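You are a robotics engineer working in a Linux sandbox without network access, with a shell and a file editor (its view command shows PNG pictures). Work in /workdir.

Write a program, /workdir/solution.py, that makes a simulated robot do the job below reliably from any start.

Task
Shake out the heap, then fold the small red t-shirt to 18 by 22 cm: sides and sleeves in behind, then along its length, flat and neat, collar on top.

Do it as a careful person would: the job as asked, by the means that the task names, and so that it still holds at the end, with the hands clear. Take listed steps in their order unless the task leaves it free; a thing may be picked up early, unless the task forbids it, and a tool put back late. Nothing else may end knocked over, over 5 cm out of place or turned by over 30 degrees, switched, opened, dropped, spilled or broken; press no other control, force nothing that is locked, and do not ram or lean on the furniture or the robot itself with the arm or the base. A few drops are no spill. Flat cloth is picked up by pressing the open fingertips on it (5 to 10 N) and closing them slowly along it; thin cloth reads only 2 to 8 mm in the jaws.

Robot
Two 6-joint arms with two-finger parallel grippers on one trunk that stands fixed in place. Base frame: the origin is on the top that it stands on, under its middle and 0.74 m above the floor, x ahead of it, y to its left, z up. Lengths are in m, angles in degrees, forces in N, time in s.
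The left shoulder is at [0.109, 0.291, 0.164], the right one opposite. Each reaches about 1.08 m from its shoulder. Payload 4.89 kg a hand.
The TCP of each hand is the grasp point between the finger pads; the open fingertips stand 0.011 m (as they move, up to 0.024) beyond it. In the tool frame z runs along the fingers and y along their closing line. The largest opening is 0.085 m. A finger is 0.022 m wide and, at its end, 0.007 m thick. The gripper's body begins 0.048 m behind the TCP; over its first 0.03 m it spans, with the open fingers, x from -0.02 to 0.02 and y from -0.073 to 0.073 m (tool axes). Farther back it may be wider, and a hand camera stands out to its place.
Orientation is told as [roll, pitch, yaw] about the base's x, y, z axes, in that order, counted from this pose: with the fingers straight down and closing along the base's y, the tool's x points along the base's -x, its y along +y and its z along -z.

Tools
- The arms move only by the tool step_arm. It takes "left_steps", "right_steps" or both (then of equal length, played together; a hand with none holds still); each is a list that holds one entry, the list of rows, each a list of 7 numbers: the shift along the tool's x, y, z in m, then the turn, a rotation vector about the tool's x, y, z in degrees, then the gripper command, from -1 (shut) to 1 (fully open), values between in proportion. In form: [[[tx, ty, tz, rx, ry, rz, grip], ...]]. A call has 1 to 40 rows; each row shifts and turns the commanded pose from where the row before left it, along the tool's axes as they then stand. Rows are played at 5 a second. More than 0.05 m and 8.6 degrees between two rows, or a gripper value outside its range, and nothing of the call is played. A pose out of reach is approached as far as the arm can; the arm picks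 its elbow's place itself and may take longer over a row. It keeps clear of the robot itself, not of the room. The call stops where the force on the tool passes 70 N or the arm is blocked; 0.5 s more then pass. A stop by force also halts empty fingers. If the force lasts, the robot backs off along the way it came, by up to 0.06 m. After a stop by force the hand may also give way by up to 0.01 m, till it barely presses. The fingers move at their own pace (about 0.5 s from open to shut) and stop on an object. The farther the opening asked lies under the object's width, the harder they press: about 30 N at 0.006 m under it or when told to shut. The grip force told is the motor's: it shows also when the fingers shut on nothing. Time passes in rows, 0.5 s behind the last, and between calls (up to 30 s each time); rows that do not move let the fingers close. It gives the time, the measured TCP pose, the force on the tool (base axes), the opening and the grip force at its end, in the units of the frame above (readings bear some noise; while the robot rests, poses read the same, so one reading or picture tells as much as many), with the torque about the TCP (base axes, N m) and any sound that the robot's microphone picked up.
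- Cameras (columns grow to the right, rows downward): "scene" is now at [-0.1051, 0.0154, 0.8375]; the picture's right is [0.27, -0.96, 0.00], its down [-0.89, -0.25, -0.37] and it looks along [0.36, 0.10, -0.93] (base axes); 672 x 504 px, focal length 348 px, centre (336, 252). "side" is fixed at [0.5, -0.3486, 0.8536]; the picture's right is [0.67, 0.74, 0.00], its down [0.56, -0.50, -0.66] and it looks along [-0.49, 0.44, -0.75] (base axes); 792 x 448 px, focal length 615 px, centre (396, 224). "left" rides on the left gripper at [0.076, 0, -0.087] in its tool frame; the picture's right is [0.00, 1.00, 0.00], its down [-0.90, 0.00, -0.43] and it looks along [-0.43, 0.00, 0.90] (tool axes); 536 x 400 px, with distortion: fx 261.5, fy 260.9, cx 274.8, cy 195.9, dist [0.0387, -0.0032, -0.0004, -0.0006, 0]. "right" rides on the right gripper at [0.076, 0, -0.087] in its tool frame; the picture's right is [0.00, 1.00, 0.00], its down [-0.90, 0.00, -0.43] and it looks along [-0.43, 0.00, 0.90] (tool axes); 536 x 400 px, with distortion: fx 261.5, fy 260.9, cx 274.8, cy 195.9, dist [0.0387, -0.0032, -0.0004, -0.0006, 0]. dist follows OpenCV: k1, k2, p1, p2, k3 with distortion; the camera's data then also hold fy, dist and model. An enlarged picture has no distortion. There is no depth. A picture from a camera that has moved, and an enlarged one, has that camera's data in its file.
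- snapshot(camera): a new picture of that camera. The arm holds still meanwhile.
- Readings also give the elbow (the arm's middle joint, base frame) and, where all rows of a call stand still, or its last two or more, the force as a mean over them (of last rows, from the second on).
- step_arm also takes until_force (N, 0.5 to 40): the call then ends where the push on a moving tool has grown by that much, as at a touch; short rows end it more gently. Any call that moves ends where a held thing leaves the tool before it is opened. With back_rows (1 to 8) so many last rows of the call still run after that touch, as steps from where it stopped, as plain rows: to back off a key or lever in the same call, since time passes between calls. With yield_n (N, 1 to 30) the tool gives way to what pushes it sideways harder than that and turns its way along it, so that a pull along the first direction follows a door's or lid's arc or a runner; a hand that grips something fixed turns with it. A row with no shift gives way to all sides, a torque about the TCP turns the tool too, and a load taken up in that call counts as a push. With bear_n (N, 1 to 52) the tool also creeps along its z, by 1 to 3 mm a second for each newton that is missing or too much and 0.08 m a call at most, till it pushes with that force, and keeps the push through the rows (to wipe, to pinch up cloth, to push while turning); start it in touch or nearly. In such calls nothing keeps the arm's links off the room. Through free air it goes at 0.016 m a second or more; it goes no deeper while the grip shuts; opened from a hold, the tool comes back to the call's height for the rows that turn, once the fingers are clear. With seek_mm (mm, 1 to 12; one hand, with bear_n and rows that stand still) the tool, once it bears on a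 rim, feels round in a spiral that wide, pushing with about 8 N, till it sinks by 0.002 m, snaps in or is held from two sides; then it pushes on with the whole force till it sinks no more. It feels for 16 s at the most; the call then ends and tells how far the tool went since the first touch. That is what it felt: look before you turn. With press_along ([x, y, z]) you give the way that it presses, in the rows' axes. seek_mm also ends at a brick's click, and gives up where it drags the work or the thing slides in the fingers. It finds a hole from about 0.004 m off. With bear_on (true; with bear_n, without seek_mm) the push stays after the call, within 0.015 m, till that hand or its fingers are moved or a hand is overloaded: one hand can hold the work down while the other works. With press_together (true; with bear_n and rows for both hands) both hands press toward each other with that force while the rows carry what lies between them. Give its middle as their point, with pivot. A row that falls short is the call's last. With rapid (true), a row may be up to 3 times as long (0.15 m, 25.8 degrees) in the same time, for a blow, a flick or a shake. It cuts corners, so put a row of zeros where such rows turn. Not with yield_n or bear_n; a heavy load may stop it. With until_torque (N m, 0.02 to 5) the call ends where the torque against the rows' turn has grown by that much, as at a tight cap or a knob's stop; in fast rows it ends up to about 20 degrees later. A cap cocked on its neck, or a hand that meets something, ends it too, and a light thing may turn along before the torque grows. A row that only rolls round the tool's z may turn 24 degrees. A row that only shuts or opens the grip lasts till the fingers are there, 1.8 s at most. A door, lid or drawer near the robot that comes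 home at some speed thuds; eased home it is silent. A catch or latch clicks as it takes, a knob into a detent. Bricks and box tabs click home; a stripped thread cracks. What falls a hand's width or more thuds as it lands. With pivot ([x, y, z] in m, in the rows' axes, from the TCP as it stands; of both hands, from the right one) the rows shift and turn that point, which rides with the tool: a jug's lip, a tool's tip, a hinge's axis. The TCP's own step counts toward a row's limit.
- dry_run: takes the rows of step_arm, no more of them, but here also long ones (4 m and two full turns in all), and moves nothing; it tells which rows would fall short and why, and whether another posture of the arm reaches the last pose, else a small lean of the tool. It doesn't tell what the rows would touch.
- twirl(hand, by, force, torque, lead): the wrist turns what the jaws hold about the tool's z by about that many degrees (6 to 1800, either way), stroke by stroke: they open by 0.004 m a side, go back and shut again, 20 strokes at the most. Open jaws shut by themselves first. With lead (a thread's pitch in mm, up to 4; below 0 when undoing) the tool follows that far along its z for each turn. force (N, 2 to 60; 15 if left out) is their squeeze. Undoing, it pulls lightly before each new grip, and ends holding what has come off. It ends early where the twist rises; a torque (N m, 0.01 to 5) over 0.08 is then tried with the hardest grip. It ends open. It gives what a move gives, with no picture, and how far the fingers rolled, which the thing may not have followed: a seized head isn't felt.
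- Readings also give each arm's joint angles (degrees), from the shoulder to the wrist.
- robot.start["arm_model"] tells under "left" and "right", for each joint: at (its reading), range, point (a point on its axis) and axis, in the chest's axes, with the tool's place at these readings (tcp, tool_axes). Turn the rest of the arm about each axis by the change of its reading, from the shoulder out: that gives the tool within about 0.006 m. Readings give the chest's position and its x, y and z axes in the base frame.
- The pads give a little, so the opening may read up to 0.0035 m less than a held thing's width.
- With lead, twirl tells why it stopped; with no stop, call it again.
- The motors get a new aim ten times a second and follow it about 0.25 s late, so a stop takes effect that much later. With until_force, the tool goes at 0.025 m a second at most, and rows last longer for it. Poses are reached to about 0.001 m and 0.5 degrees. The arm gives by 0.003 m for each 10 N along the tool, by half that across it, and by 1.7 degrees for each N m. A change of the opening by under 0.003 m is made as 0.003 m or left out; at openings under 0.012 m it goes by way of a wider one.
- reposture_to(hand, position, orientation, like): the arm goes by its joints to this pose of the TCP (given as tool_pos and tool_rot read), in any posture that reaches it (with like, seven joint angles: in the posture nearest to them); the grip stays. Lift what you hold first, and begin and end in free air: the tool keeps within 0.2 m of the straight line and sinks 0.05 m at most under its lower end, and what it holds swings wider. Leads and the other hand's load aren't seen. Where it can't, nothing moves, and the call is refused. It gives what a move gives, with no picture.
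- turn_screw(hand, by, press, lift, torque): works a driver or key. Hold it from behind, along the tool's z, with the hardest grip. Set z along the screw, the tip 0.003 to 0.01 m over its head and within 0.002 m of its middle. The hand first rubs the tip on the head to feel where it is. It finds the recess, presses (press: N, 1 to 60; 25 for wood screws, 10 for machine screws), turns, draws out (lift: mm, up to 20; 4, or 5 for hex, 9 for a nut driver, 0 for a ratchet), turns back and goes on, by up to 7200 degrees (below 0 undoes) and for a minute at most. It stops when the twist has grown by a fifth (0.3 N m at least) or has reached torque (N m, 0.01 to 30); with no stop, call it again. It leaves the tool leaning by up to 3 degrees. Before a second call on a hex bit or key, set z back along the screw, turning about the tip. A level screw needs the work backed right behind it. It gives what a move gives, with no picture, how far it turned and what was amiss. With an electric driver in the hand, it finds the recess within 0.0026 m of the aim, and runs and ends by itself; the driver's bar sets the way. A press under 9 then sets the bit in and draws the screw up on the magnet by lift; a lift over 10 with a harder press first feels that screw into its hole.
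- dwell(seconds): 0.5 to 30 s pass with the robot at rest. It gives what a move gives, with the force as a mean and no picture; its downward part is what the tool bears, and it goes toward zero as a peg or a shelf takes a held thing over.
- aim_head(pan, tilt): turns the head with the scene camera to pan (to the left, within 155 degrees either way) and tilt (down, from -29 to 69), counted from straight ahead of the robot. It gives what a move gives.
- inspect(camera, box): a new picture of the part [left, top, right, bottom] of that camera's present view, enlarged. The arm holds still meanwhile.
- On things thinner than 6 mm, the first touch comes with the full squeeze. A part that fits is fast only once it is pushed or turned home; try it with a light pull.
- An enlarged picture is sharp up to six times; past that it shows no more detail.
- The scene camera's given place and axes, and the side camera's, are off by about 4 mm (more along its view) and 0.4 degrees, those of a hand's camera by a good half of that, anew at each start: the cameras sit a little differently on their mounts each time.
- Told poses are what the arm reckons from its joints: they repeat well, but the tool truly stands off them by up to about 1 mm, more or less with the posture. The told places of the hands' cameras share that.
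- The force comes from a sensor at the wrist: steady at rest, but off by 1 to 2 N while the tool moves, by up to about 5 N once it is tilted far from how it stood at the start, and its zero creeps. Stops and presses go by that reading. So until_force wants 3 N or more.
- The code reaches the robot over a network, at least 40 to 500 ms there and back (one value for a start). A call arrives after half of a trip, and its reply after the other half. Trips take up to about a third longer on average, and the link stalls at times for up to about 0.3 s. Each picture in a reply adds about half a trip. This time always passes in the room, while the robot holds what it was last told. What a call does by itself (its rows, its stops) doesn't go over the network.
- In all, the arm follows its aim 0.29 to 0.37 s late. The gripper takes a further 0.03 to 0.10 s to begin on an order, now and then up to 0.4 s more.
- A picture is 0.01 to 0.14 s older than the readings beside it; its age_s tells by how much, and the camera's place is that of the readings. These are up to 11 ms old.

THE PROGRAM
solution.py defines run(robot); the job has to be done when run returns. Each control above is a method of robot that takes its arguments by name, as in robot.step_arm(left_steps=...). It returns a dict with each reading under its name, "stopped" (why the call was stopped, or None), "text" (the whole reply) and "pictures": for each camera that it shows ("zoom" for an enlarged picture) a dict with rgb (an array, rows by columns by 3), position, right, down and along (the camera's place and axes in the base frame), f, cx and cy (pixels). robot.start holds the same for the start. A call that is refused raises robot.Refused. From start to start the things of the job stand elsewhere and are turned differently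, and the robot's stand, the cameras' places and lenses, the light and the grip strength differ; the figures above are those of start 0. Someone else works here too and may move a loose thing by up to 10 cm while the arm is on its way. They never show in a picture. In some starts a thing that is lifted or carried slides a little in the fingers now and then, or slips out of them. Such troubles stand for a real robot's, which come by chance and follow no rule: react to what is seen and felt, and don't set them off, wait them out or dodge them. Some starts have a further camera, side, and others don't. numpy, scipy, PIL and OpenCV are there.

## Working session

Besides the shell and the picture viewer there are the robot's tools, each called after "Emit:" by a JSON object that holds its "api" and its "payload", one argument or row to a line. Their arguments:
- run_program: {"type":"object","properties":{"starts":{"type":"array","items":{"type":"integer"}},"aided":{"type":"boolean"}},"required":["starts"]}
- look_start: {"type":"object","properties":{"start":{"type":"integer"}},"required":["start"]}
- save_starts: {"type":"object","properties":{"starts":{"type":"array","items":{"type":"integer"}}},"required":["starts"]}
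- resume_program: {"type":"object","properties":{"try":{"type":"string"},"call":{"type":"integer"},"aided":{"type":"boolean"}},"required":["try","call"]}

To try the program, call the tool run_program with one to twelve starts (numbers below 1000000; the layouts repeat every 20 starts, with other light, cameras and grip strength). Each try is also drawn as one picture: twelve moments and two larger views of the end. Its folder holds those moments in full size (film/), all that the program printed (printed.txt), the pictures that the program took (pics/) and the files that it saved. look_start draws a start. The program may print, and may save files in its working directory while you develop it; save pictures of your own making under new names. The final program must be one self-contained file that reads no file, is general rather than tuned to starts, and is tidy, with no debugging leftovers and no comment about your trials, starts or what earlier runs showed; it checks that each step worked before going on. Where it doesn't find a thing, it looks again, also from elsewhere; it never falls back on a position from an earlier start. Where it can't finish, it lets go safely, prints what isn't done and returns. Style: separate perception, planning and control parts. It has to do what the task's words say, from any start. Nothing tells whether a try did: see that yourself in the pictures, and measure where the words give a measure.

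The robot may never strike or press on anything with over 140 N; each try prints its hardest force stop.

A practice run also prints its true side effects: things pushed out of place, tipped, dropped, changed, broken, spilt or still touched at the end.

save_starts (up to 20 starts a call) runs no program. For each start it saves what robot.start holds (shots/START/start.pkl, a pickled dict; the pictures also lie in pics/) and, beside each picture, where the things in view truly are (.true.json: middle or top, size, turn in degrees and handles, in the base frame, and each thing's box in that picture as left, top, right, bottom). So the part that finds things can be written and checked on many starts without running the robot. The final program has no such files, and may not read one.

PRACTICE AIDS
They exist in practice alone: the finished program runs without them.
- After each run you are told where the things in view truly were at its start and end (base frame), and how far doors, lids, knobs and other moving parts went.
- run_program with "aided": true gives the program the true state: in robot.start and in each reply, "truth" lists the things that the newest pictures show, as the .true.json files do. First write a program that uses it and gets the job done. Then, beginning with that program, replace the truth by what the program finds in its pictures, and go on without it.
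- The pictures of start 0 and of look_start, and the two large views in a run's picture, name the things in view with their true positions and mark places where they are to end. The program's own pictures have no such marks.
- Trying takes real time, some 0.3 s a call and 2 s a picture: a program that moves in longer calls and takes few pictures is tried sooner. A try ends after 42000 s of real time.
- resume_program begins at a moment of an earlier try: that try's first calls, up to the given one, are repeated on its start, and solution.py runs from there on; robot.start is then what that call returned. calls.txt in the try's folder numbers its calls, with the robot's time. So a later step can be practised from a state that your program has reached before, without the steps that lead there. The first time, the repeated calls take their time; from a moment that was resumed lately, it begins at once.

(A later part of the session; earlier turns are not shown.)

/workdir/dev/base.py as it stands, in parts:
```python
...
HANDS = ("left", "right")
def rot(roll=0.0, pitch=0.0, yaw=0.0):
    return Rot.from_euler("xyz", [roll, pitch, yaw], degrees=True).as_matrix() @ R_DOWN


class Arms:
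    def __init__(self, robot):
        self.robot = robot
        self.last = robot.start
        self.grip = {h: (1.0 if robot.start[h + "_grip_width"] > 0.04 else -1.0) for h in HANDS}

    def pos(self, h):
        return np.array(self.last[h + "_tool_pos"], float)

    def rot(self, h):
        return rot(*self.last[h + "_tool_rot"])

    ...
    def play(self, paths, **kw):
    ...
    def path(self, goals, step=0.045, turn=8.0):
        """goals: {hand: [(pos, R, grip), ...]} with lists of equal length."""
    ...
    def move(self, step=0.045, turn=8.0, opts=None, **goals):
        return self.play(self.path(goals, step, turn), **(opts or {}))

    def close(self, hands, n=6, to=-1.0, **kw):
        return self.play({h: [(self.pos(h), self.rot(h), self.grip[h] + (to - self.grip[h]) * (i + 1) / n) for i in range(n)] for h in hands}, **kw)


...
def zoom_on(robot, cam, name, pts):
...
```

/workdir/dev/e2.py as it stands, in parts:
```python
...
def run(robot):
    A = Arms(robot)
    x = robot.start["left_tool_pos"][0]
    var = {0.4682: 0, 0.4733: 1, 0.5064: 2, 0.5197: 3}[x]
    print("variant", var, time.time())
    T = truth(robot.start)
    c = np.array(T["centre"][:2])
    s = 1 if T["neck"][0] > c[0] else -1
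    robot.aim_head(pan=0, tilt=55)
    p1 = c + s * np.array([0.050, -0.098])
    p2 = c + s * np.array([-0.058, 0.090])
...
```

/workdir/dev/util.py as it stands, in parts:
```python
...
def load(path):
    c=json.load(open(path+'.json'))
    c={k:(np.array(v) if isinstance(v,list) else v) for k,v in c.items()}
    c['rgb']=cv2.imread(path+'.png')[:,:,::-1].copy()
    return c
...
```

View /workdir/dev/v.jpg

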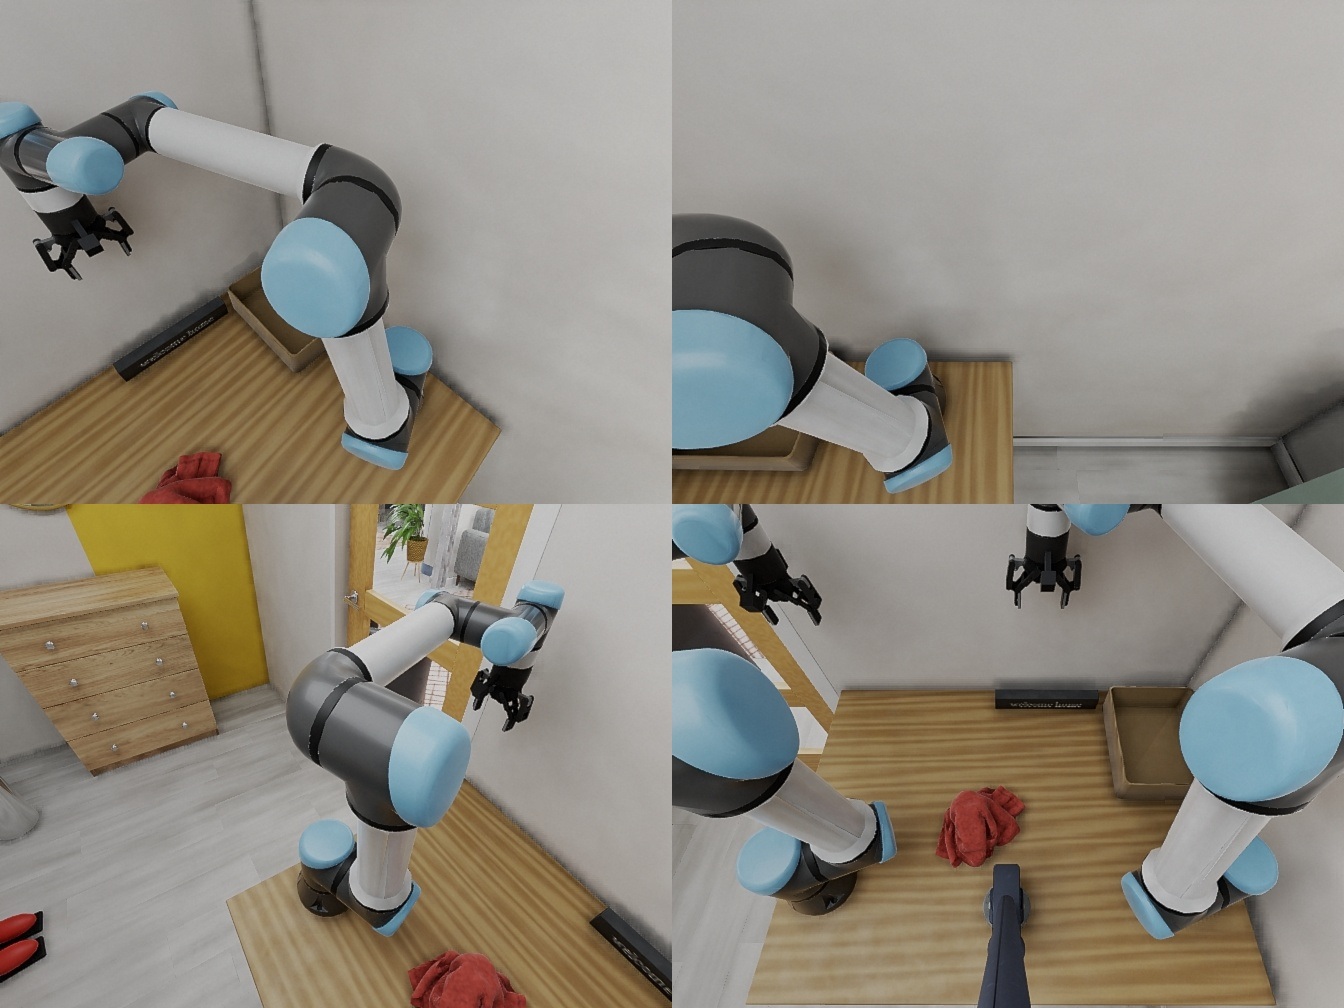

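```bash
cd /workdir; python3 -c "
import sys; sys.path.insert(0,'dev')
from util import *
def ray(c,u,v): return c['along']+c['right']*(u-c['cx'])/c['f']+c['down']*(v-c['cy'])/c['f']
c=load('runs/005_start0/pics/004_scene')
for (u,v,z) in [(400,447,-0.74),(400,437,-0.68),(330,361,0)]:
    d=ray(c,u,v); print(c['position']+d*(z-c['position'][2])/d[2])
c=load('runs/005_start0/pics/002_scene')
for (u,v) in [(252,10),(265,125),(278,225)]:
    d=ray(c,u,v); print([(y,(c['position']+d*(y-c['position'][1])/d[1]).round(3)) for y in (-0.54,-0.56)])
c=load('runs/005_start0/pics/008_scene')
for (u,v,z) in [(170,186,0),(300,186,0),(325,206,0),(76,498,0),(606,498,0),(445,294,0)]:
    d=ray(c,u,v); print(c['position']+d*(z-c['position'][2])/d[2])
"
cat > dev/kin.py <<'EOF'
import math
import numpy as np
BASE = {"left": np.array([0.06, 0.42, 0.164]), "right": np.array([0.06, -0.42, 0.164])}
SIDE = {"left": 1.0, "right": -1.0}
UPPER, FORE, OFFSET, WRIST, TOOL = 0.425, 0.392, 0.134, 0.1, 0.242
UP = np.array([0.0, 0.0, 1.0])

def posture(h, p, R):
    """Capsules of the arm and wrist roll, or None when out of reach."""
    B, s = BASE[h], SIDE[h]
    z = R[:, 2]
    W = p - TOOL * z
    d = W - B
    r = math.hypot(d[0], d[1])
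    if r < OFFSET + 0.03:
        return None
    head = math.atan2(d[1], d[0]) + s * math.asin(OFFSET / r)
    f = np.array([math.cos(head), math.sin(head), 0.0])
    n = s * np.array([f[1], -f[0], 0.0])
    a = np.cross(n, z) * s
    if np.linalg.norm(a) < 0.25:
        return None
    a /= np.linalg.norm(a)
    if a @ f < 0 and z[2] < 0:
        a = -a
    V = W - WRIST * a
    rho, hh = (V - B) @ f, V[2] - B[2]
    D = math.hypot(rho, hh)
    if not 0.125 < D < UPPER + FORE - 0.012:
        return None
    q2 = math.atan2(rho, hh) - math.acos((UPPER ** 2 + D * D - FORE ** 2) / (2 * UPPER * D))
    E = B + UPPER * (math.sin(q2) * f + math.cos(q2) * UP)
    F = V - 0.127 * n
    caps = dict(base=(B - 0.16 * UP, B + 0.02 * UP, 0.06), shoulder=(B + 0.038 * n, B + 0.158 * n, 0.06), upper=(B + 0.138 * n, E + 0.138 * n, 0.05),
                elbow=(E + 0.027 * n, E + 0.147 * n, 0.055), fore=(E + 0.007 * n, F, 0.038), w1=(F - 0.02 * n, F + 0.12 * n, 0.04),
                w2=(V - 0.01 * a, V + 0.11 * a, 0.04), hand=(W - 0.02 * z, p - 0.09 * z, 0.04),
                cam=(p + R @ [0.03, 0, -0.11], p + R @ [0.076, 0, -0.095], 0.022), jaws=(p + R @ [0, -0.04, -0.06], p + R @ [0, 0.04, -0.06], 0.025),
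                tips=(p - 0.06 * z, p + 0.01 * z, 0.014))
    roll = math.degrees(math.atan2(R[:, 1] @ a, -R[:, 0] @ a)) * s
    return caps, roll, math.degrees(head), math.degrees(q2)

def segdist(p1, q1, p2, q2):
    d1, d2, r = q1 - p1, q2 - p2, p1 - p2
    a, e, f, c, b = d1 @ d1, d2 @ d2, d2 @ r, d1 @ r, d1 @ d2
    den = a * e - b * b
    s = np.clip((b * f - c * e) / den, 0, 1) if den > 1e-12 else 0.0
    t = np.clip((b * s + f) / e, 0, 1)
    s = np.clip((b * t - c) / a, 0, 1)
    return np.linalg.norm(p1 + d1 * s - p2 - d2 * t)

def selfgap(c):
    return min((segdist(*c[i][:2], *c[j][:2]) - c[i][2] - c[j][2], i, j) for i in ("base", "shoulder", "upper") for j in ("w1", "w2", "hand", "cam", "jaws", "tips"))

def pairgap(c, d):
    return min((segdist(*c[i][:2], *d[j][:2]) - c[i][2] - d[j][2], i, j) for i in c for j in d)

def extent(c):
    return max(max(a[0], b[0]) + r for a, b, r in c.values()), min(min(a[1], b[1]) - r for k, (a, b, r) in c.items() if k != "base")
EOF
python3 -c "
import sys; sys.path.insert(0,'dev')
from kin import *; from base import rot
A=np.array
for h,p,y in [('left',[0.539, 0.4574, 0.3305],0),('right',[0.5566, -0.0719, 0.3612],0),('left',[0.1791, 0.1606, 0.035],-60),('right',[0.2873, -0.0274, 0.0355],-60)]:
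    c,r,hd,q2=posture(h,A(p),rot(yaw=y)); print(r,hd,q2)
for p in [(0.11, 0.17), (0.11, 0.2), (0.11, 0.23), (0.14, 0.23), (0.27, 0.27), (0.27, 0.32),(0.265,0.27)]:
  for z in (0.025,0.054,0.13,0.2):
    c=posture('left',A([*p,z]),rot()); print(p,z,c and selfgap(c[0]))
for dx in (0.10,0.12,0.14,0.16):
  for y in (0.27,-0.17):
    a,b=0.345-dx/2,0.345+dx/2
    for z in (0.025,0.2):
      print(dx,y,z,'Lnear',pairgap(posture('left',A([a,y,z]),rot())[0],posture('right',A([b,y,z]),rot(yaw=179))[0]),'Rnear',pairgap(posture('right',A([a,y,z]),rot())[0],posture('left',A([b,y,z]),rot(yaw=179))[0]))
for p in [(0.2,-0.14,0.03),(0.3,-0.15,0.55),(0.1,-0.15,0.03),(0.19,-0.17,0.03),(0.19,-0.17,0.15),(0.3,-0.2,0.55)]:
    print(p,extent(posture('right',A(p),rot())[0]))
" | sed 's/np.float64//g; s/\(\.[0-9]\{3\}\)[0-9]*/\1/g'
```

```text
[-0.42758455 -0.53186429 -0.74      ]
[-0.4224129  -0.55219906 -0.68      ]
[-0.1440023  -0.53321901  0.        ]
[(-0.54, array([ 0.625, -0.54 ,  0.714])), (-0.56, array([ 0.655, -0.56 ,  0.708]))]
[(-0.54, array([ 0.641, -0.54 ,  0.465])), (-0.56, array([ 0.671, -0.56 ,  0.448]))]
[(-0.54, array([ 0.652, -0.54 ,  0.121])), (-0.56, array([ 0.683, -0.56 ,  0.09 ]))]
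[0.63423396 0.52314202 0.        ]
[0.63439774 0.11368933 0.        ]
[0.55575393 0.0336727  0.        ]
[-1.71744293e-01  5.18450962e-01  1.11022302e-16]
[-1.71321510e-01 -5.38508381e-01  1.11022302e-16]
[ 0.26753437 -0.2858238   0.        ]
20.659 20.659 -4.088
-22.263 22.263 13.656
22.660 -37.339 -13.649
-102.750 42.750 11.492
(0.11, 0.17) 0.025 ((0.043), 'base', 'w1')
(0.11, 0.17) 0.054 ((0.061), 'base', 'w1')
(0.11, 0.17) 0.13 ((0.096), 'shoulder', 'cam')
(0.11, 0.17) 0.2 ((0.125), 'shoulder', 'jaws')
(0.11, 0.2) 0.025 ((0.016), 'base', 'w1')
(0.11, 0.2) 0.054 ((0.038), 'base', 'w1')
(0.11, 0.2) 0.13 ((0.058), 'shoulder', 'cam')
(0.11, 0.2) 0.2 ((0.097), 'shoulder', 'jaws')
(0.11, 0.23) 0.025 None
(0.11, 0.23) 0.054 ((0.000), 'shoulder', 'cam')
(0.11, 0.23) 0.13 ((0.019), 'shoulder', 'cam')
(0.11, 0.23) 0.2 ((0.070), 'shoulder', 'jaws')
(0.14, 0.23) 0.025 None
(0.14, 0.23) 0.054 ((0.008), 'shoulder', 'cam')
(0.14, 0.23) 0.13 ((0.026), 'shoulder', 'cam')
(0.14, 0.23) 0.2 ((0.076), 'shoulder', 'cam')
(0.27, 0.27) 0.025 ((0.046), 'base', 'w1')
(0.27, 0.27) 0.054 ((0.063), 'shoulder', 'cam')
(0.27, 0.27) 0.13 ((0.075), 'shoulder', 'cam')
(0.27, 0.27) 0.2 ((0.113), 'shoulder', 'cam')
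(0.27, 0.32) 0.025 ((0.022), 'base', 'w1')
(0.27, 0.32) 0.054 ((0.034), 'shoulder', 'cam')
(0.27, 0.32) 0.13 ((0.048), 'shoulder', 'cam')
(0.27, 0.32) 0.2 ((0.092), 'shoulder', 'cam')
(0.265, 0.27) 0.025 ((0.042), 'base', 'w1')
(0.265, 0.27) 0.054 ((0.058), 'shoulder', 'cam')
(0.265, 0.27) 0.13 ((0.070), 'shoulder', 'cam')
(0.265, 0.27) 0.2 ((0.109), 'shoulder', 'cam')
0.1 0.27 0.025 Lnear ((-0.007), 'w2', 'w2') Rnear ((-0.079), 'w2', 'w2')
0.1 0.27 0.2 Lnear ((-0.007), 'w2', 'w2') Rnear ((-0.079), 'w2', 'w2')
0.1 -0.17 0.025 Lnear ((-0.058), 'w2', 'w2') Rnear ((-0.014), 'w2', 'w2')
0.1 -0.17 0.2 Lnear ((-0.058), 'w2', 'w2') Rnear ((-0.014), 'w2', 'w2')
0.12 0.27 0.025 Lnear ((0.007), 'w2', 'w2') Rnear ((-0.073), 'w2', 'w2')
0.12 0.27 0.2 Lnear ((0.007), 'w2', 'w2') Rnear ((-0.073), 'w2', 'w2')
0.12 -0.17 0.025 Lnear ((-0.053), 'w2', 'w2') Rnear ((0.000), 'w2', 'w2')
0.12 -0.17 0.2 Lnear ((-0.053), 'w2', 'w2') Rnear ((0.000), 'w2', 'w2')
0.14 0.27 0.025 Lnear ((0.023), 'w2', 'w2') Rnear ((-0.054), 'w2', 'w2')
0.14 0.27 0.2 Lnear ((0.023), 'w2', 'w2') Rnear ((-0.054), 'w2', 'w2')
0.14 -0.17 0.025 Lnear ((-0.041), 'w2', 'w2') Rnear ((0.014), 'w2', 'w2')
0.14 -0.17 0.2 Lnear ((-0.041), 'w2', 'w2') Rnear ((0.014), 'w2', 'w2')
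0.16 0.27 0.025 Lnear ((0.038), 'w2', 'w2') Rnear ((-0.034), 'w2', 'w2')
0.16 0.27 0.2 Lnear ((0.038), 'w2', 'w2') Rnear ((-0.034), 'w2', 'w2')
0.16 -0.17 0.025 Lnear ((-0.025), 'w2', 'w2') Rnear ((0.027), 'w2', 'w2')
0.16 -0.17 0.2 Lnear ((-0.025), 'w2', 'w2') Rnear ((0.027), 'w2', 'w2')
(0.2, -0.14, 0.03) ((0.251), (-0.485))
(0.3, -0.15, 0.55) ((0.348), (-0.493))
(0.1, -0.15, 0.03) ((0.194), (-0.547))
(0.19, -0.17, 0.03) ((0.238), (-0.507))
(0.19, -0.17, 0.15) ((0.238), (-0.576))
(0.3, -0.2, 0.55) ((0.349), (-0.490))
```

```bash
cd /workdir; cat > dev/mock0.py <<'EOF'
import sys, pickle, json, copy, runpy, numpy as np
from scipy.spatial.transform import Rotation as Rot
sys.path.insert(0,'/workdir/dev')
import kin
RD=np.diag([-1.,1,-1])
class Mock:
    class Refused(Exception): pass
    def __init__(s,i):
        s.start=pickle.load(open(f'/workdir/shots/{i}/start.pkl','rb'))
        s.start['truth']=json.load(open(f'/workdir/shots/{i}/pics/000_scene.true.json'))['things']
        s.st={k:v for k,v in s.start.items() if k not in('pictures','arm_model')}
        s.n=0; s.worst=[1,1,0,0]
    def reply(s):
        s.n+=1
        r=copy.deepcopy(s.st); r['pictures']={}; return r
    def aim_head(s,pan,tilt): return s.reply()
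    def dwell(s,seconds): s.st['clock']+=seconds; return s.reply()
    def snapshot(s,camera): return dict(stopped=None,text='',truth=s.st['truth'],pictures={camera:s.start['pictures'][camera]})
    def inspect(s,camera,box): return dict(stopped=None,text='',truth=s.st['truth'],pictures={'zoom':s.start['pictures'][camera]})
    def step_arm(s,left_steps=None,right_steps=None,rapid=False,**kw):
        st={h:x[0] for h,x in (('left',left_steps),('right',right_steps)) if x}
        assert len({len(x) for x in st.values()})==1
        n=len(next(iter(st.values()))); assert 1<=n<=40
        P={h:(np.array(s.st[h+'_tool_pos']),Rot.from_euler('xyz',s.st[h+'_tool_rot'],degrees=True).as_matrix()@RD) for h in('left','right')}
        k=3 if rapid else 1; w=[1,1,0,0]
        for i in range(n):
            for h,x in st.items():
                r=x[i]; json.dumps(r)
                assert np.linalg.norm(r[:3])<=0.05*k and np.linalg.norm(r[3:6])<=8.6*k and -1<=r[6]<=1,(h,i,r)
                p,R=P[h]; P[h]=(p+R@r[:3],R@Rot.from_rotvec(r[3:6],degrees=True).as_matrix()); s.st[h+'_grip_width']=(r[6]+1)/2*0.085
            C={h:kin.posture(h,*P[h]) for h in P}
            if any(c is None for c in C.values()): print('!! unreachable',i,{h:P[h][0] for h in P}); continue
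            e=[kin.extent(c[0]) for c in C.values()]
            w=[min(w[0],*[kin.selfgap(c[0])[0] for c in C.values()]),min(w[1],kin.pairgap(C['left'][0],C['right'][0])[0]),max(w[2],e[0][0],e[1][0]),min(w[3],e[1][1])]
        if w[0]<0.035 or w[1]<0.02 or w[2]>0.625 or w[3]<-0.53: print('!! tight',np.round(w,3),{h:P[h][0].round(3) for h in P})
        for h,(p,R) in P.items():
            s.st[h+'_tool_pos']=p.round(4).tolist(); s.st[h+'_tool_rot']=Rot.from_matrix(R@RD).as_euler('xyz',degrees=True).round(1).tolist()
        s.st['clock']=round(s.st['clock']+n*0.2+0.8,1)
        return s.reply()
if __name__=='__main__':
    for i in map(int,sys.argv[1:]):
        m=Mock(i); runpy.run_path('/workdir/solution.py')['run'](m); print('== mock',i,'clock',m.st['clock'])
EOF
python3 - <<'EOF'
import pickle
t={tuple(pickle.load(open(f'/workdir/shots/{i}/start.pkl','rb'))['left_tool_pos']):i for i in range(20)}
open('/workdir/dev/ids.py','w').write('\nIDS = '+repr(t)+'\n')
EOF
cat > dev/common.py <<'EOF'

def tip(w):
    return 0.011 + math.sqrt(0.0571 ** 2 - (w / 2 - 0.005) ** 2) - 0.043

def g_of(w):
    return 2 * w / 0.085 - 1

def truth(r):
    for t in r.get("truth", []):
        if "shirt" in t["name"]:
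            print("TRUTH", {k: v for k, v in t.items() if k not in ("name", "box")})
            return t

def snap(robot, name):
    r = robot.snapshot(camera=name)
    return r["pictures"][name], truth(r)
EOF
cat > dev/e4.py <<'EOF'

def pinch(A, pts, mode, w=0.04, above=0.1):
    A.move(**{h: [([*p, above], R, g_of(w)), ([*p, tip(w) + 0.01], R, g_of(w))] for h, (p, R) in pts.items()})
    if mode == 0:
        A.move(**{h: [([*p, tip(w) + 0.001], R, g_of(w))] for h, (p, R) in pts.items()}, step=0.005)
        A.close(list(pts), n=1)
    elif mode == 1:
        A.move(**{h: [([*p, tip(w) + 0.001], R, g_of(w))] for h, (p, R) in pts.items()}, step=0.005)
        A.play({h: [(A.pos(h) + [0, 0, tip(w * (1 - i / 5)) - tip(w)], A.rot(h), g_of(w * (1 - i / 5))) for i in range(1, 6)] for h in pts})
    else:
        A.move(**{h: [([*p, tip(w) + 0.001], R, g_of(w))] for h, (p, R) in pts.items()}, step=0.005)
        A.close(list(pts), n=4, bear_n=6)

def stretch(A, most):
    u = A.pos("left") - A.pos("right")
    d = np.linalg.norm(u)
    u /= d
    k = (most - d) / 2
    A.move(left=[(A.pos("left") + k * u, None, -1)], right=[(A.pos("right") - k * u, None, -1)], step=0.005, opts=dict(until_force=3))
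    print("SPAN", np.linalg.norm(A.pos("left") - A.pos("right")))

def shake(A, kind, slack=0.008):
    u = A.pos("left") - A.pos("right")
    u /= np.linalg.norm(u)
    n = np.cross(u, [0, 0, 1])
    if kind == 0:
        offs = [(0, 0.0), (0, 0.05), (0, 0.05), (0, -0.05), (0, -0.05), (0, 0.05), (0, 0.05), (0, -0.05), (0, -0.05), (0, 0)]
    else:
        offs = [(0, 0.0), (0.05, 0), (0.05, 0), (-0.05, 0), (-0.05, 0), (0.05, 0), (0.05, 0), (-0.05, 0), (-0.05, 0), (0, 0)]
    A.play({h: [(A.pos(h) - sg * slack * u + a * n + [0, 0, b], A.rot(h), -1) for a, b in offs] for h, sg in (("left", 1), ("right", -1))}, rapid=True)

def look(robot, A):
    A.move(left=[(A.pos("left") + [0, 0, 0.08], None, 0), ([0.42, 0.42, 0.3], rot(), 0)], right=[(A.pos("right") + [0, 0, 0.08], None, 0), ([0.48, -0.33, 0.3], rot(), 0)])
    cam, T = snap(robot, "scene")
    zoom_on(robot, cam, "scene", [[0.07, 0.36, 0], [0.07, -0.24, 0], [0.62, 0.36, 0], [0.62, -0.24, 0]])
    return cam, T

def run(robot):
    A = Arms(robot)
    i = IDS[tuple(robot.start["left_tool_pos"])]
    mode, hemdir, lay2, kind = {1: (0, 0, 0, 0), 2: (0, 1, 0, 1), 3: (1, 0, 0, 1), 4: (1, 1, 0, 0), 5: (2, 0, 1, 0), 7: (2, 1, 1, 1),
                                9: (1, 2, 0, 1), 10: (1, 2, 1, 0), 11: (0, 2, 2, 1), 12: (2, 2, 2, 0), 15: (1, 0, 2, 1), 17: (1, 1, 1, 1)}[i]
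    print("variant", i, mode, hemdir, lay2, kind, time.time())
    T = truth(robot.start)
    c = np.array(T["centre"][:2])
    s = 1 if T["neck"][0] > c[0] else -1
    robot.aim_head(pan=0, tilt=55)
    p1 = c + s * np.array([0.050, -0.098])
    p2 = c + s * np.array([-0.058, 0.090])
    pr, pl = (p1, p2) if s > 0 else (p2, p1)
    pinch(A, {"left": (pl, rot(yaw=-60)), "right": (pr, rot(yaw=-60))}, mode, above=0.14)
    yc, xh = 0.07, 0.36
    both = (("left", 1), ("right", -1))
    A.move(left=[([*pl, 0.08], None, -1), ([xh, yc + 0.18, 0.42], rot(), -1)], right=[([*pr, 0.08], None, -1), ([xh, yc - 0.18, 0.42], rot(), -1)])
    stretch(A, 0.5)
    snap(robot, "scene")
    shake(A, kind)
    snap(robot, "scene")
    d = (A.pos("left")[1] - A.pos("right")[1]) / 2
    A.move(**{h: [([0.27, yc + 0.02 + sg * d, 0.36], None, -1), ([0.27, yc + 0.02 + sg * d, 0.30], None, -1), ([0.52, yc + 0.02 + sg * d, 0.035], None, -1)] for h, sg in both})
    A.close(HANDS, n=1, to=0)
    cam, T = look(robot, A)
    oc = np.array(T["own_corners"])[:, :2]
    a, b = (oc[0], oc[1]) if oc[0][1] > oc[1][1] else (oc[1], oc[0])
    u = (a - b) / np.linalg.norm(a - b)
    v = np.array([u[1], -u[0]])
    y0 = math.degrees(math.atan2(v[1], v[0]))
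    yl, yr = {0: (0, 0), 1: (-90, 90), 2: (-45, 45)}[hemdir]
    inset = {0: (0.018, 0.012), 1: (0.012, 0.018), 2: (0.012, 0.012)}[hemdir]
    pl, pr = a - inset[0] * u + inset[1] * v, b + inset[0] * u + inset[1] * v
    pinch(A, {"left": (pl, rot(yaw=y0 + yl)), "right": (pr, rot(yaw=y0 + yr))}, mode, above=0.06)
    A.move(left=[([pl[0] + 0.02, pl[1], 0.06], None, -1), ([0.38, yc + 0.125, 0.54], rot(yaw=yl), -1)], right=[([pr[0] + 0.02, pr[1], 0.06], None, -1), ([0.38, yc - 0.125, 0.54], rot(yaw=yr), -1)])
    stretch(A, 0.33)
    shake(A, kind, 0.004)
    cam, T = snap(robot, "scene")
    zoom_on(robot, cam, "scene", [[0.38, yc + 0.25, 0.05], [0.38, yc - 0.25, 0.05], [0.38, yc + 0.25, 0.3], [0.38, yc - 0.25, 0.3]])
    d = (A.pos("left")[1] - A.pos("right")[1]) / 2
    def bar(x, y, z, yaw):
        e = np.array([-math.sin(math.radians(yaw)), math.cos(math.radians(yaw)), 0])
        return {"left": (np.array([x, y, z]) + d * e, rot(yaw=yaw + yl), -1), "right": (np.array([x, y, z]) - d * e, rot(yaw=yaw + yr), -1)}
    if lay2 == 0:
        W = [bar(0.37, 0.1, 0.52, -22), bar(0.36, 0.14, 0.52, -45), bar(0.36, 0.2, 0.5, -67), bar(0.36, 0.27, 0.46, -90), bar(0.36, 0.25, 0.40, -90), bar(0.36, -0.12, 0.035, -90)]
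    elif lay2 == 1:
        W = [bar(0.56, yc, 0.5, 0), bar(0.56, yc, 0.42, 0), bar(0.15, yc, 0.035, 0)]
    else:
        W = [bar(0.17, yc+0.04, 0.5, 0), bar(0.17, yc+0.04, 0.42, 0), bar(0.56, yc+0.04, 0.035, 0)]
    A.move(**{h: [w[h] for w in W] for h in HANDS})
    snap(robot, "scene")
    A.close(HANDS, n=1, to=0)
    look(robot, A)
    print("end", time.time())
EOF
cat dev/base.py dev/ids.py dev/common.py dev/e4.py > solution.py; python3 dev/mock0.py 1 2 3 4 5 7 9 10 11 12 15 17 | grep "!!\|==\|Error\|variant"
```

```text
variant 1 0 0 0 0 1798452078.2248292
!! tight [ 0.149  0.354  0.57  -0.538] {'left': array([0.52 , 0.332, 0.035]), 'right': array([ 0.52 , -0.152,  0.035])}
!! tight [ 0.189 -0.063  0.51  -0.481] {'left': array([0.295, 0.042, 0.033]), 'right': array([0.258, 0.037, 0.033])}
!! tight [ 0.196 -0.063  0.359 -0.456] {'left': array([0.295, 0.042, 0.024]), 'right': array([0.258, 0.037, 0.024])}
!! tight [ 0.196 -0.063  0.359 -0.456] {'left': array([0.295, 0.042, 0.024]), 'right': array([0.258, 0.037, 0.024])}
!! tight [ 0.211 -0.064  0.43  -0.467] {'left': array([0.38 , 0.195, 0.54 ]), 'right': array([ 0.38 , -0.055,  0.54 ])}
!! tight [ 0.13   0.148  0.586 -0.538] {'left': array([0.42, 0.42, 0.3 ]), 'right': array([ 0.48, -0.33,  0.3 ])}
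== mock 1 clock 47.6
variant 2 0 1 0 1 1798452078.9108453
!! tight [ 0.149  0.354  0.57  -0.538] {'left': array([0.52 , 0.332, 0.035]), 'right': array([ 0.52 , -0.152,  0.035])}
!! tight [ 0.162 -0.05   0.516 -0.495] {'left': array([0.221, 0.056, 0.033]), 'right': array([0.173, 0.05 , 0.033])}
!! tight [ 0.162 -0.05   0.319 -0.461] {'left': array([0.221, 0.056, 0.024]), 'right': array([0.173, 0.05 , 0.024])}
!! tight [ 0.162 -0.05   0.319 -0.461] {'left': array([0.221, 0.056, 0.024]), 'right': array([0.173, 0.05 , 0.024])}
!! tight [ 0.179 -0.052  0.445 -0.48 ] {'left': array([0.38 , 0.195, 0.54 ]), 'right': array([ 0.38 , -0.055,  0.54 ])}
!! tight [ 0.111  0.005  0.619 -0.486] {'left': array([ 0.521, -0.12 ,  0.035]), 'right': array([ 0.199, -0.12 ,  0.035])}
!! tight [ 0.13   0.148  0.619 -0.539] {'left': array([0.42, 0.42, 0.3 ]), 'right': array([ 0.48, -0.33,  0.3 ])}
== mock 2 clock 51.6
variant 3 1 0 0 1 1798452079.6397815
!! tight [ 0.149  0.354  0.57  -0.538] {'left': array([0.52 , 0.332, 0.035]), 'right': array([ 0.52 , -0.152,  0.035])}
!! tight [ 0.189 -0.063  0.51  -0.481] {'left': array([0.295, 0.042, 0.033]), 'right': array([0.258, 0.037, 0.033])}
!! tight [ 0.196 -0.063  0.359 -0.456] {'left': array([0.295, 0.042, 0.024]), 'right': array([0.258, 0.037, 0.024])}
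!! tight [ 0.196 -0.063  0.359 -0.456] {'left': array([0.295, 0.042, 0.026]), 'right': array([0.258, 0.037, 0.026])}
!! tight [ 0.211 -0.064  0.43  -0.467] {'left': array([0.38 , 0.195, 0.54 ]), 'right': array([ 0.38 , -0.055,  0.54 ])}
!! tight [ 0.13   0.148  0.586 -0.538] {'left': array([0.42, 0.42, 0.3 ]), 'right': array([ 0.48, -0.33,  0.3 ])}
== mock 3 clock 49.0
variant 4 1 1 0 0 1798452080.3099098
!! tight [ 0.149  0.354  0.57  -0.538] {'left': array([0.52 , 0.332, 0.035]), 'right': array([ 0.52 , -0.152,  0.035])}
!! tight [ 0.162 -0.05   0.516 -0.495] {'left': array([0.221, 0.056, 0.033]), 'right': array([0.173, 0.05 , 0.033])}
!! tight [ 0.162 -0.05   0.319 -0.461] {'left': array([0.221, 0.056, 0.024]), 'right': array([0.173, 0.05 , 0.024])}
!! tight [ 0.162 -0.05   0.319 -0.461] {'left': array([0.221, 0.056, 0.026]), 'right': array([0.173, 0.05 , 0.026])}
!! tight [ 0.179 -0.052  0.445 -0.48 ] {'left': array([0.38 , 0.195, 0.54 ]), 'right': array([ 0.38 , -0.055,  0.54 ])}
!! tight [ 0.111  0.005  0.619 -0.486] {'left': array([ 0.521, -0.12 ,  0.035]), 'right': array([ 0.199, -0.12 ,  0.035])}
!! tight [ 0.13   0.148  0.619 -0.539] {'left': array([0.42, 0.42, 0.3 ]), 'right': array([ 0.48, -0.33,  0.3 ])}
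== mock 4 clock 53.0
variant 5 2 0 1 0 1798452080.9910855
!! tight [ 0.149  0.354  0.57  -0.538] {'left': array([0.52 , 0.332, 0.035]), 'right': array([ 0.52 , -0.152,  0.035])}
!! tight [ 0.189 -0.063  0.51  -0.481] {'left': array([0.295, 0.042, 0.033]), 'right': array([0.258, 0.037, 0.033])}
!! tight [ 0.196 -0.063  0.359 -0.456] {'left': array([0.295, 0.042, 0.024]), 'right': array([0.258, 0.037, 0.024])}
!! tight [ 0.196 -0.063  0.359 -0.456] {'left': array([0.295, 0.042, 0.024]), 'right': array([0.258, 0.037, 0.024])}
!! tight [ 0.211 -0.064  0.43  -0.467] {'left': array([0.38 , 0.195, 0.54 ]), 'right': array([ 0.38 , -0.055,  0.54 ])}
!! tight [ 0.011  0.192  0.61  -0.502] {'left': array([0.15 , 0.231, 0.035]), 'right': array([ 0.15 , -0.091,  0.035])}
!! tight [ 0.011  0.192  0.243 -0.477] {'left': array([0.15 , 0.231, 0.035]), 'right': array([ 0.15 , -0.091,  0.035])}
!! tight [ 0.01   0.192  0.53  -0.555] {'left': array([0.42, 0.42, 0.3 ]), 'right': array([ 0.48, -0.33,  0.3 ])}
== mock 5 clock 46.4
variant 7 2 1 1 1 1798452081.5511837
!! tight [ 0.149  0.354  0.57  -0.538] {'left': array([0.52 , 0.332, 0.035]), 'right': array([ 0.52 , -0.152,  0.035])}
!! tight [ 0.162 -0.05   0.516 -0.495] {'left': array([0.221, 0.056, 0.033]), 'right': array([0.173, 0.05 , 0.033])}
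!! tight [ 0.162 -0.05   0.319 -0.461] {'left': array([0.221, 0.056, 0.024]), 'right': array([0.173, 0.05 , 0.024])}
!! tight [ 0.162 -0.05   0.319 -0.461] {'left': array([0.221, 0.056, 0.024]), 'right': array([0.173, 0.05 , 0.024])}
!! tight [ 0.179 -0.052  0.445 -0.48 ] {'left': array([0.38 , 0.195, 0.54 ]), 'right': array([ 0.38 , -0.055,  0.54 ])}
!! tight [ 0.011  0.23   0.625 -0.502] {'left': array([0.15 , 0.231, 0.035]), 'right': array([ 0.15 , -0.091,  0.035])}
!! tight [ 0.011  0.23   0.243 -0.477] {'left': array([0.15 , 0.231, 0.035]), 'right': array([ 0.15 , -0.091,  0.035])}
!! tight [ 0.039  0.23   0.53  -0.555] {'left': array([0.42, 0.42, 0.3 ]), 'right': array([ 0.48, -0.33,  0.3 ])}
== mock 7 clock 49.2
variant 9 1 2 0 1 1798452082.2069
!! tight [ 0.149  0.354  0.57  -0.538] {'left': array([0.52 , 0.332, 0.035]), 'right': array([ 0.52 , -0.152,  0.035])}
!! tight [ 0.191 -0.054  0.516 -0.489] {'left': array([0.301, 0.043, 0.033]), 'right': array([0.252, 0.037, 0.033])}
!! tight [ 0.198 -0.054  0.369 -0.456] {'left': array([0.301, 0.043, 0.024]), 'right': array([0.252, 0.037, 0.024])}
!! tight [ 0.198 -0.054  0.369 -0.456] {'left': array([0.301, 0.043, 0.026]), 'right': array([0.252, 0.037, 0.026])}
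!! tight [ 0.213 -0.055  0.433 -0.469] {'left': array([0.38 , 0.195, 0.54 ]), 'right': array([ 0.38 , -0.055,  0.54 ])}
!! tight [ 0.13   0.149  0.597 -0.539] {'left': array([0.42, 0.42, 0.3 ]), 'right': array([ 0.48, -0.33,  0.3 ])}
== mock 9 clock 50.6
variant 10 1 2 1 0 1798452082.8921301
!! tight [ 0.094  0.079  0.642 -0.45 ] {'left': array([0.23 , 0.16 , 0.033]), 'right': array([ 0.338, -0.028,  0.033])}
!! tight [ 0.149  0.354  0.57  -0.538] {'left': array([0.52 , 0.332, 0.035]), 'right': array([ 0.52 , -0.152,  0.035])}
!! tight [ 0.176 -0.054  0.514 -0.488] {'left': array([0.271, 0.061, 0.033]), 'right': array([0.222, 0.055, 0.033])}
!! tight [ 0.175 -0.054  0.339 -0.459] {'left': array([0.271, 0.061, 0.024]), 'right': array([0.222, 0.055, 0.024])}
!! tight [ 0.176 -0.054  0.339 -0.459] {'left': array([0.271, 0.061, 0.026]), 'right': array([0.222, 0.055, 0.026])}
!! tight [ 0.192 -0.055  0.433 -0.47 ] {'left': array([0.38 , 0.195, 0.54 ]), 'right': array([ 0.38 , -0.055,  0.54 ])}
!! tight [ 0.011  0.215  0.613 -0.502] {'left': array([0.15 , 0.231, 0.035]), 'right': array([ 0.15 , -0.091,  0.035])}
!! tight [ 0.011  0.215  0.243 -0.477] {'left': array([0.15 , 0.231, 0.035]), 'right': array([ 0.15 , -0.091,  0.035])}
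!! tight [ 0.008  0.215  0.53  -0.555] {'left': array([0.42, 0.42, 0.3 ]), 'right': array([ 0.48, -0.33,  0.3 ])}
== mock 10 clock 48.4
variant 11 0 2 2 1 1798452083.4857569
!! tight [ 0.083  0.079  0.629 -0.46 ] {'left': array([0.182, 0.15 , 0.033]), 'right': array([ 0.29 , -0.038,  0.033])}
!! tight [ 0.149  0.354  0.57  -0.538] {'left': array([0.52 , 0.332, 0.035]), 'right': array([ 0.52 , -0.152,  0.035])}
!! tight [ 0.191 -0.054  0.516 -0.489] {'left': array([0.301, 0.043, 0.033]), 'right': array([0.252, 0.037, 0.033])}
!! tight [ 0.198 -0.054  0.369 -0.456] {'left': array([0.301, 0.043, 0.024]), 'right': array([0.252, 0.037, 0.024])}
!! tight [ 0.198 -0.054  0.369 -0.456] {'left': array([0.301, 0.043, 0.024]), 'right': array([0.252, 0.037, 0.024])}
!! tight [ 0.213 -0.055  0.433 -0.469] {'left': array([0.38 , 0.195, 0.54 ]), 'right': array([ 0.38 , -0.055,  0.54 ])}
!! tight [ 0.187  0.215  0.613 -0.555] {'left': array([0.56 , 0.271, 0.035]), 'right': array([ 0.56 , -0.051,  0.035])}
== mock 11 clock 46.6
variant 12 2 2 2 0 1798452084.1089315
!! tight [ 0.149  0.354  0.57  -0.538] {'left': array([0.52 , 0.332, 0.035]), 'right': array([ 0.52 , -0.152,  0.035])}
!! tight [ 0.16  -0.051  0.511 -0.494] {'left': array([0.221, 0.062, 0.033]), 'right': array([0.172, 0.056, 0.033])}
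!! tight [ 0.157 -0.051  0.297 -0.461] {'left': array([0.221, 0.062, 0.024]), 'right': array([0.172, 0.056, 0.024])}
!! tight [ 0.157 -0.051  0.297 -0.461] {'left': array([0.221, 0.062, 0.024]), 'right': array([0.172, 0.056, 0.024])}
!! tight [ 0.175 -0.052  0.433 -0.479] {'left': array([0.38 , 0.195, 0.54 ]), 'right': array([ 0.38 , -0.055,  0.54 ])}
!! tight [ 0.187  0.215  0.613 -0.555] {'left': array([0.56 , 0.271, 0.035]), 'right': array([ 0.56 , -0.051,  0.035])}
== mock 12 clock 47.4
variant 15 1 0 2 1 1798452084.665703
!! tight [ 0.149  0.354  0.57  -0.538] {'left': array([0.52 , 0.332, 0.035]), 'right': array([ 0.52 , -0.152,  0.035])}
!! tight [ 0.158 -0.06   0.507 -0.493] {'left': array([0.215, 0.061, 0.033]), 'right': array([0.178, 0.056, 0.033])}
!! tight [ 0.156 -0.06   0.296 -0.461] {'left': array([0.215, 0.061, 0.024]), 'right': array([0.178, 0.056, 0.024])}
!! tight [ 0.156 -0.06   0.296 -0.461] {'left': array([0.215, 0.061, 0.026]), 'right': array([0.178, 0.056, 0.026])}
!! tight [ 0.173 -0.061  0.43  -0.478] {'left': array([0.38 , 0.195, 0.54 ]), 'right': array([ 0.38 , -0.055,  0.54 ])}
!! tight [ 0.187  0.192  0.61  -0.555] {'left': array([0.56 , 0.271, 0.035]), 'right': array([ 0.56 , -0.051,  0.035])}
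== mock 15 clock 47.4
variant 17 1 1 1 1 1798452085.2840893
!! tight [ 0.149  0.354  0.57  -0.538] {'left': array([0.52 , 0.332, 0.035]), 'right': array([ 0.52 , -0.152,  0.035])}
!! tight [ 0.193 -0.054  0.52  -0.493] {'left': array([0.301, 0.037, 0.033]), 'right': array([0.253, 0.031, 0.033])}
!! tight [ 0.202 -0.054  0.399 -0.456] {'left': array([0.301, 0.037, 0.024]), 'right': array([0.253, 0.031, 0.024])}
!! tight [ 0.202 -0.054  0.399 -0.456] {'left': array([0.301, 0.037, 0.026]), 'right': array([0.253, 0.031, 0.026])}
!! tight [ 0.216 -0.055  0.445 -0.47 ] {'left': array([0.38 , 0.195, 0.54 ]), 'right': array([ 0.38 , -0.055,  0.54 ])}
!! tight [ 0.011  0.23   0.625 -0.502] {'left': array([0.15 , 0.231, 0.035]), 'right': array([ 0.15 , -0.091,  0.035])}
!! tight [ 0.011  0.23   0.243 -0.477] {'left': array([0.15 , 0.231, 0.035]), 'right': array([ 0.15 , -0.091,  0.035])}
!! tight [ 0.039  0.23   0.53  -0.555] {'left': array([0.42, 0.42, 0.3 ]), 'right': array([ 0.48, -0.33,  0.3 ])}
== mock 17 clock 49.6
```

```bash
cd /workdir; sed -i 's/\[0.48, -0.33, 0.3\]/[0.5, -0.28, 0.3]/; s/W = \[bar(0.56, yc, 0.5, 0), bar(0.56, yc, 0.42, 0), bar(0.15, yc, 0.035, 0)\]/W = [bar(0.56, 0.04, 0.5, 0), bar(0.56, 0.04, 0.42, 0), bar(0.16, 0.04, 0.035, 0)]/' dev/e4.py
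cat > dev/quiet.py <<'EOF'

import builtins
def print(*a, **k):
    with open("log.txt", "a") as f:
        builtins.print(*a, **k, file=f)
EOF
cat dev/base.py dev/quiet.py dev/ids.py dev/common.py dev/e4.py > solution.py; (cd /tmp; python3 /workdir/dev/mock0.py 1 5 11 | grep "==\|Error")
```

```text
== mock 1 clock 47.6
== mock 5 clock 46.4
== mock 11 clock 46.4
```

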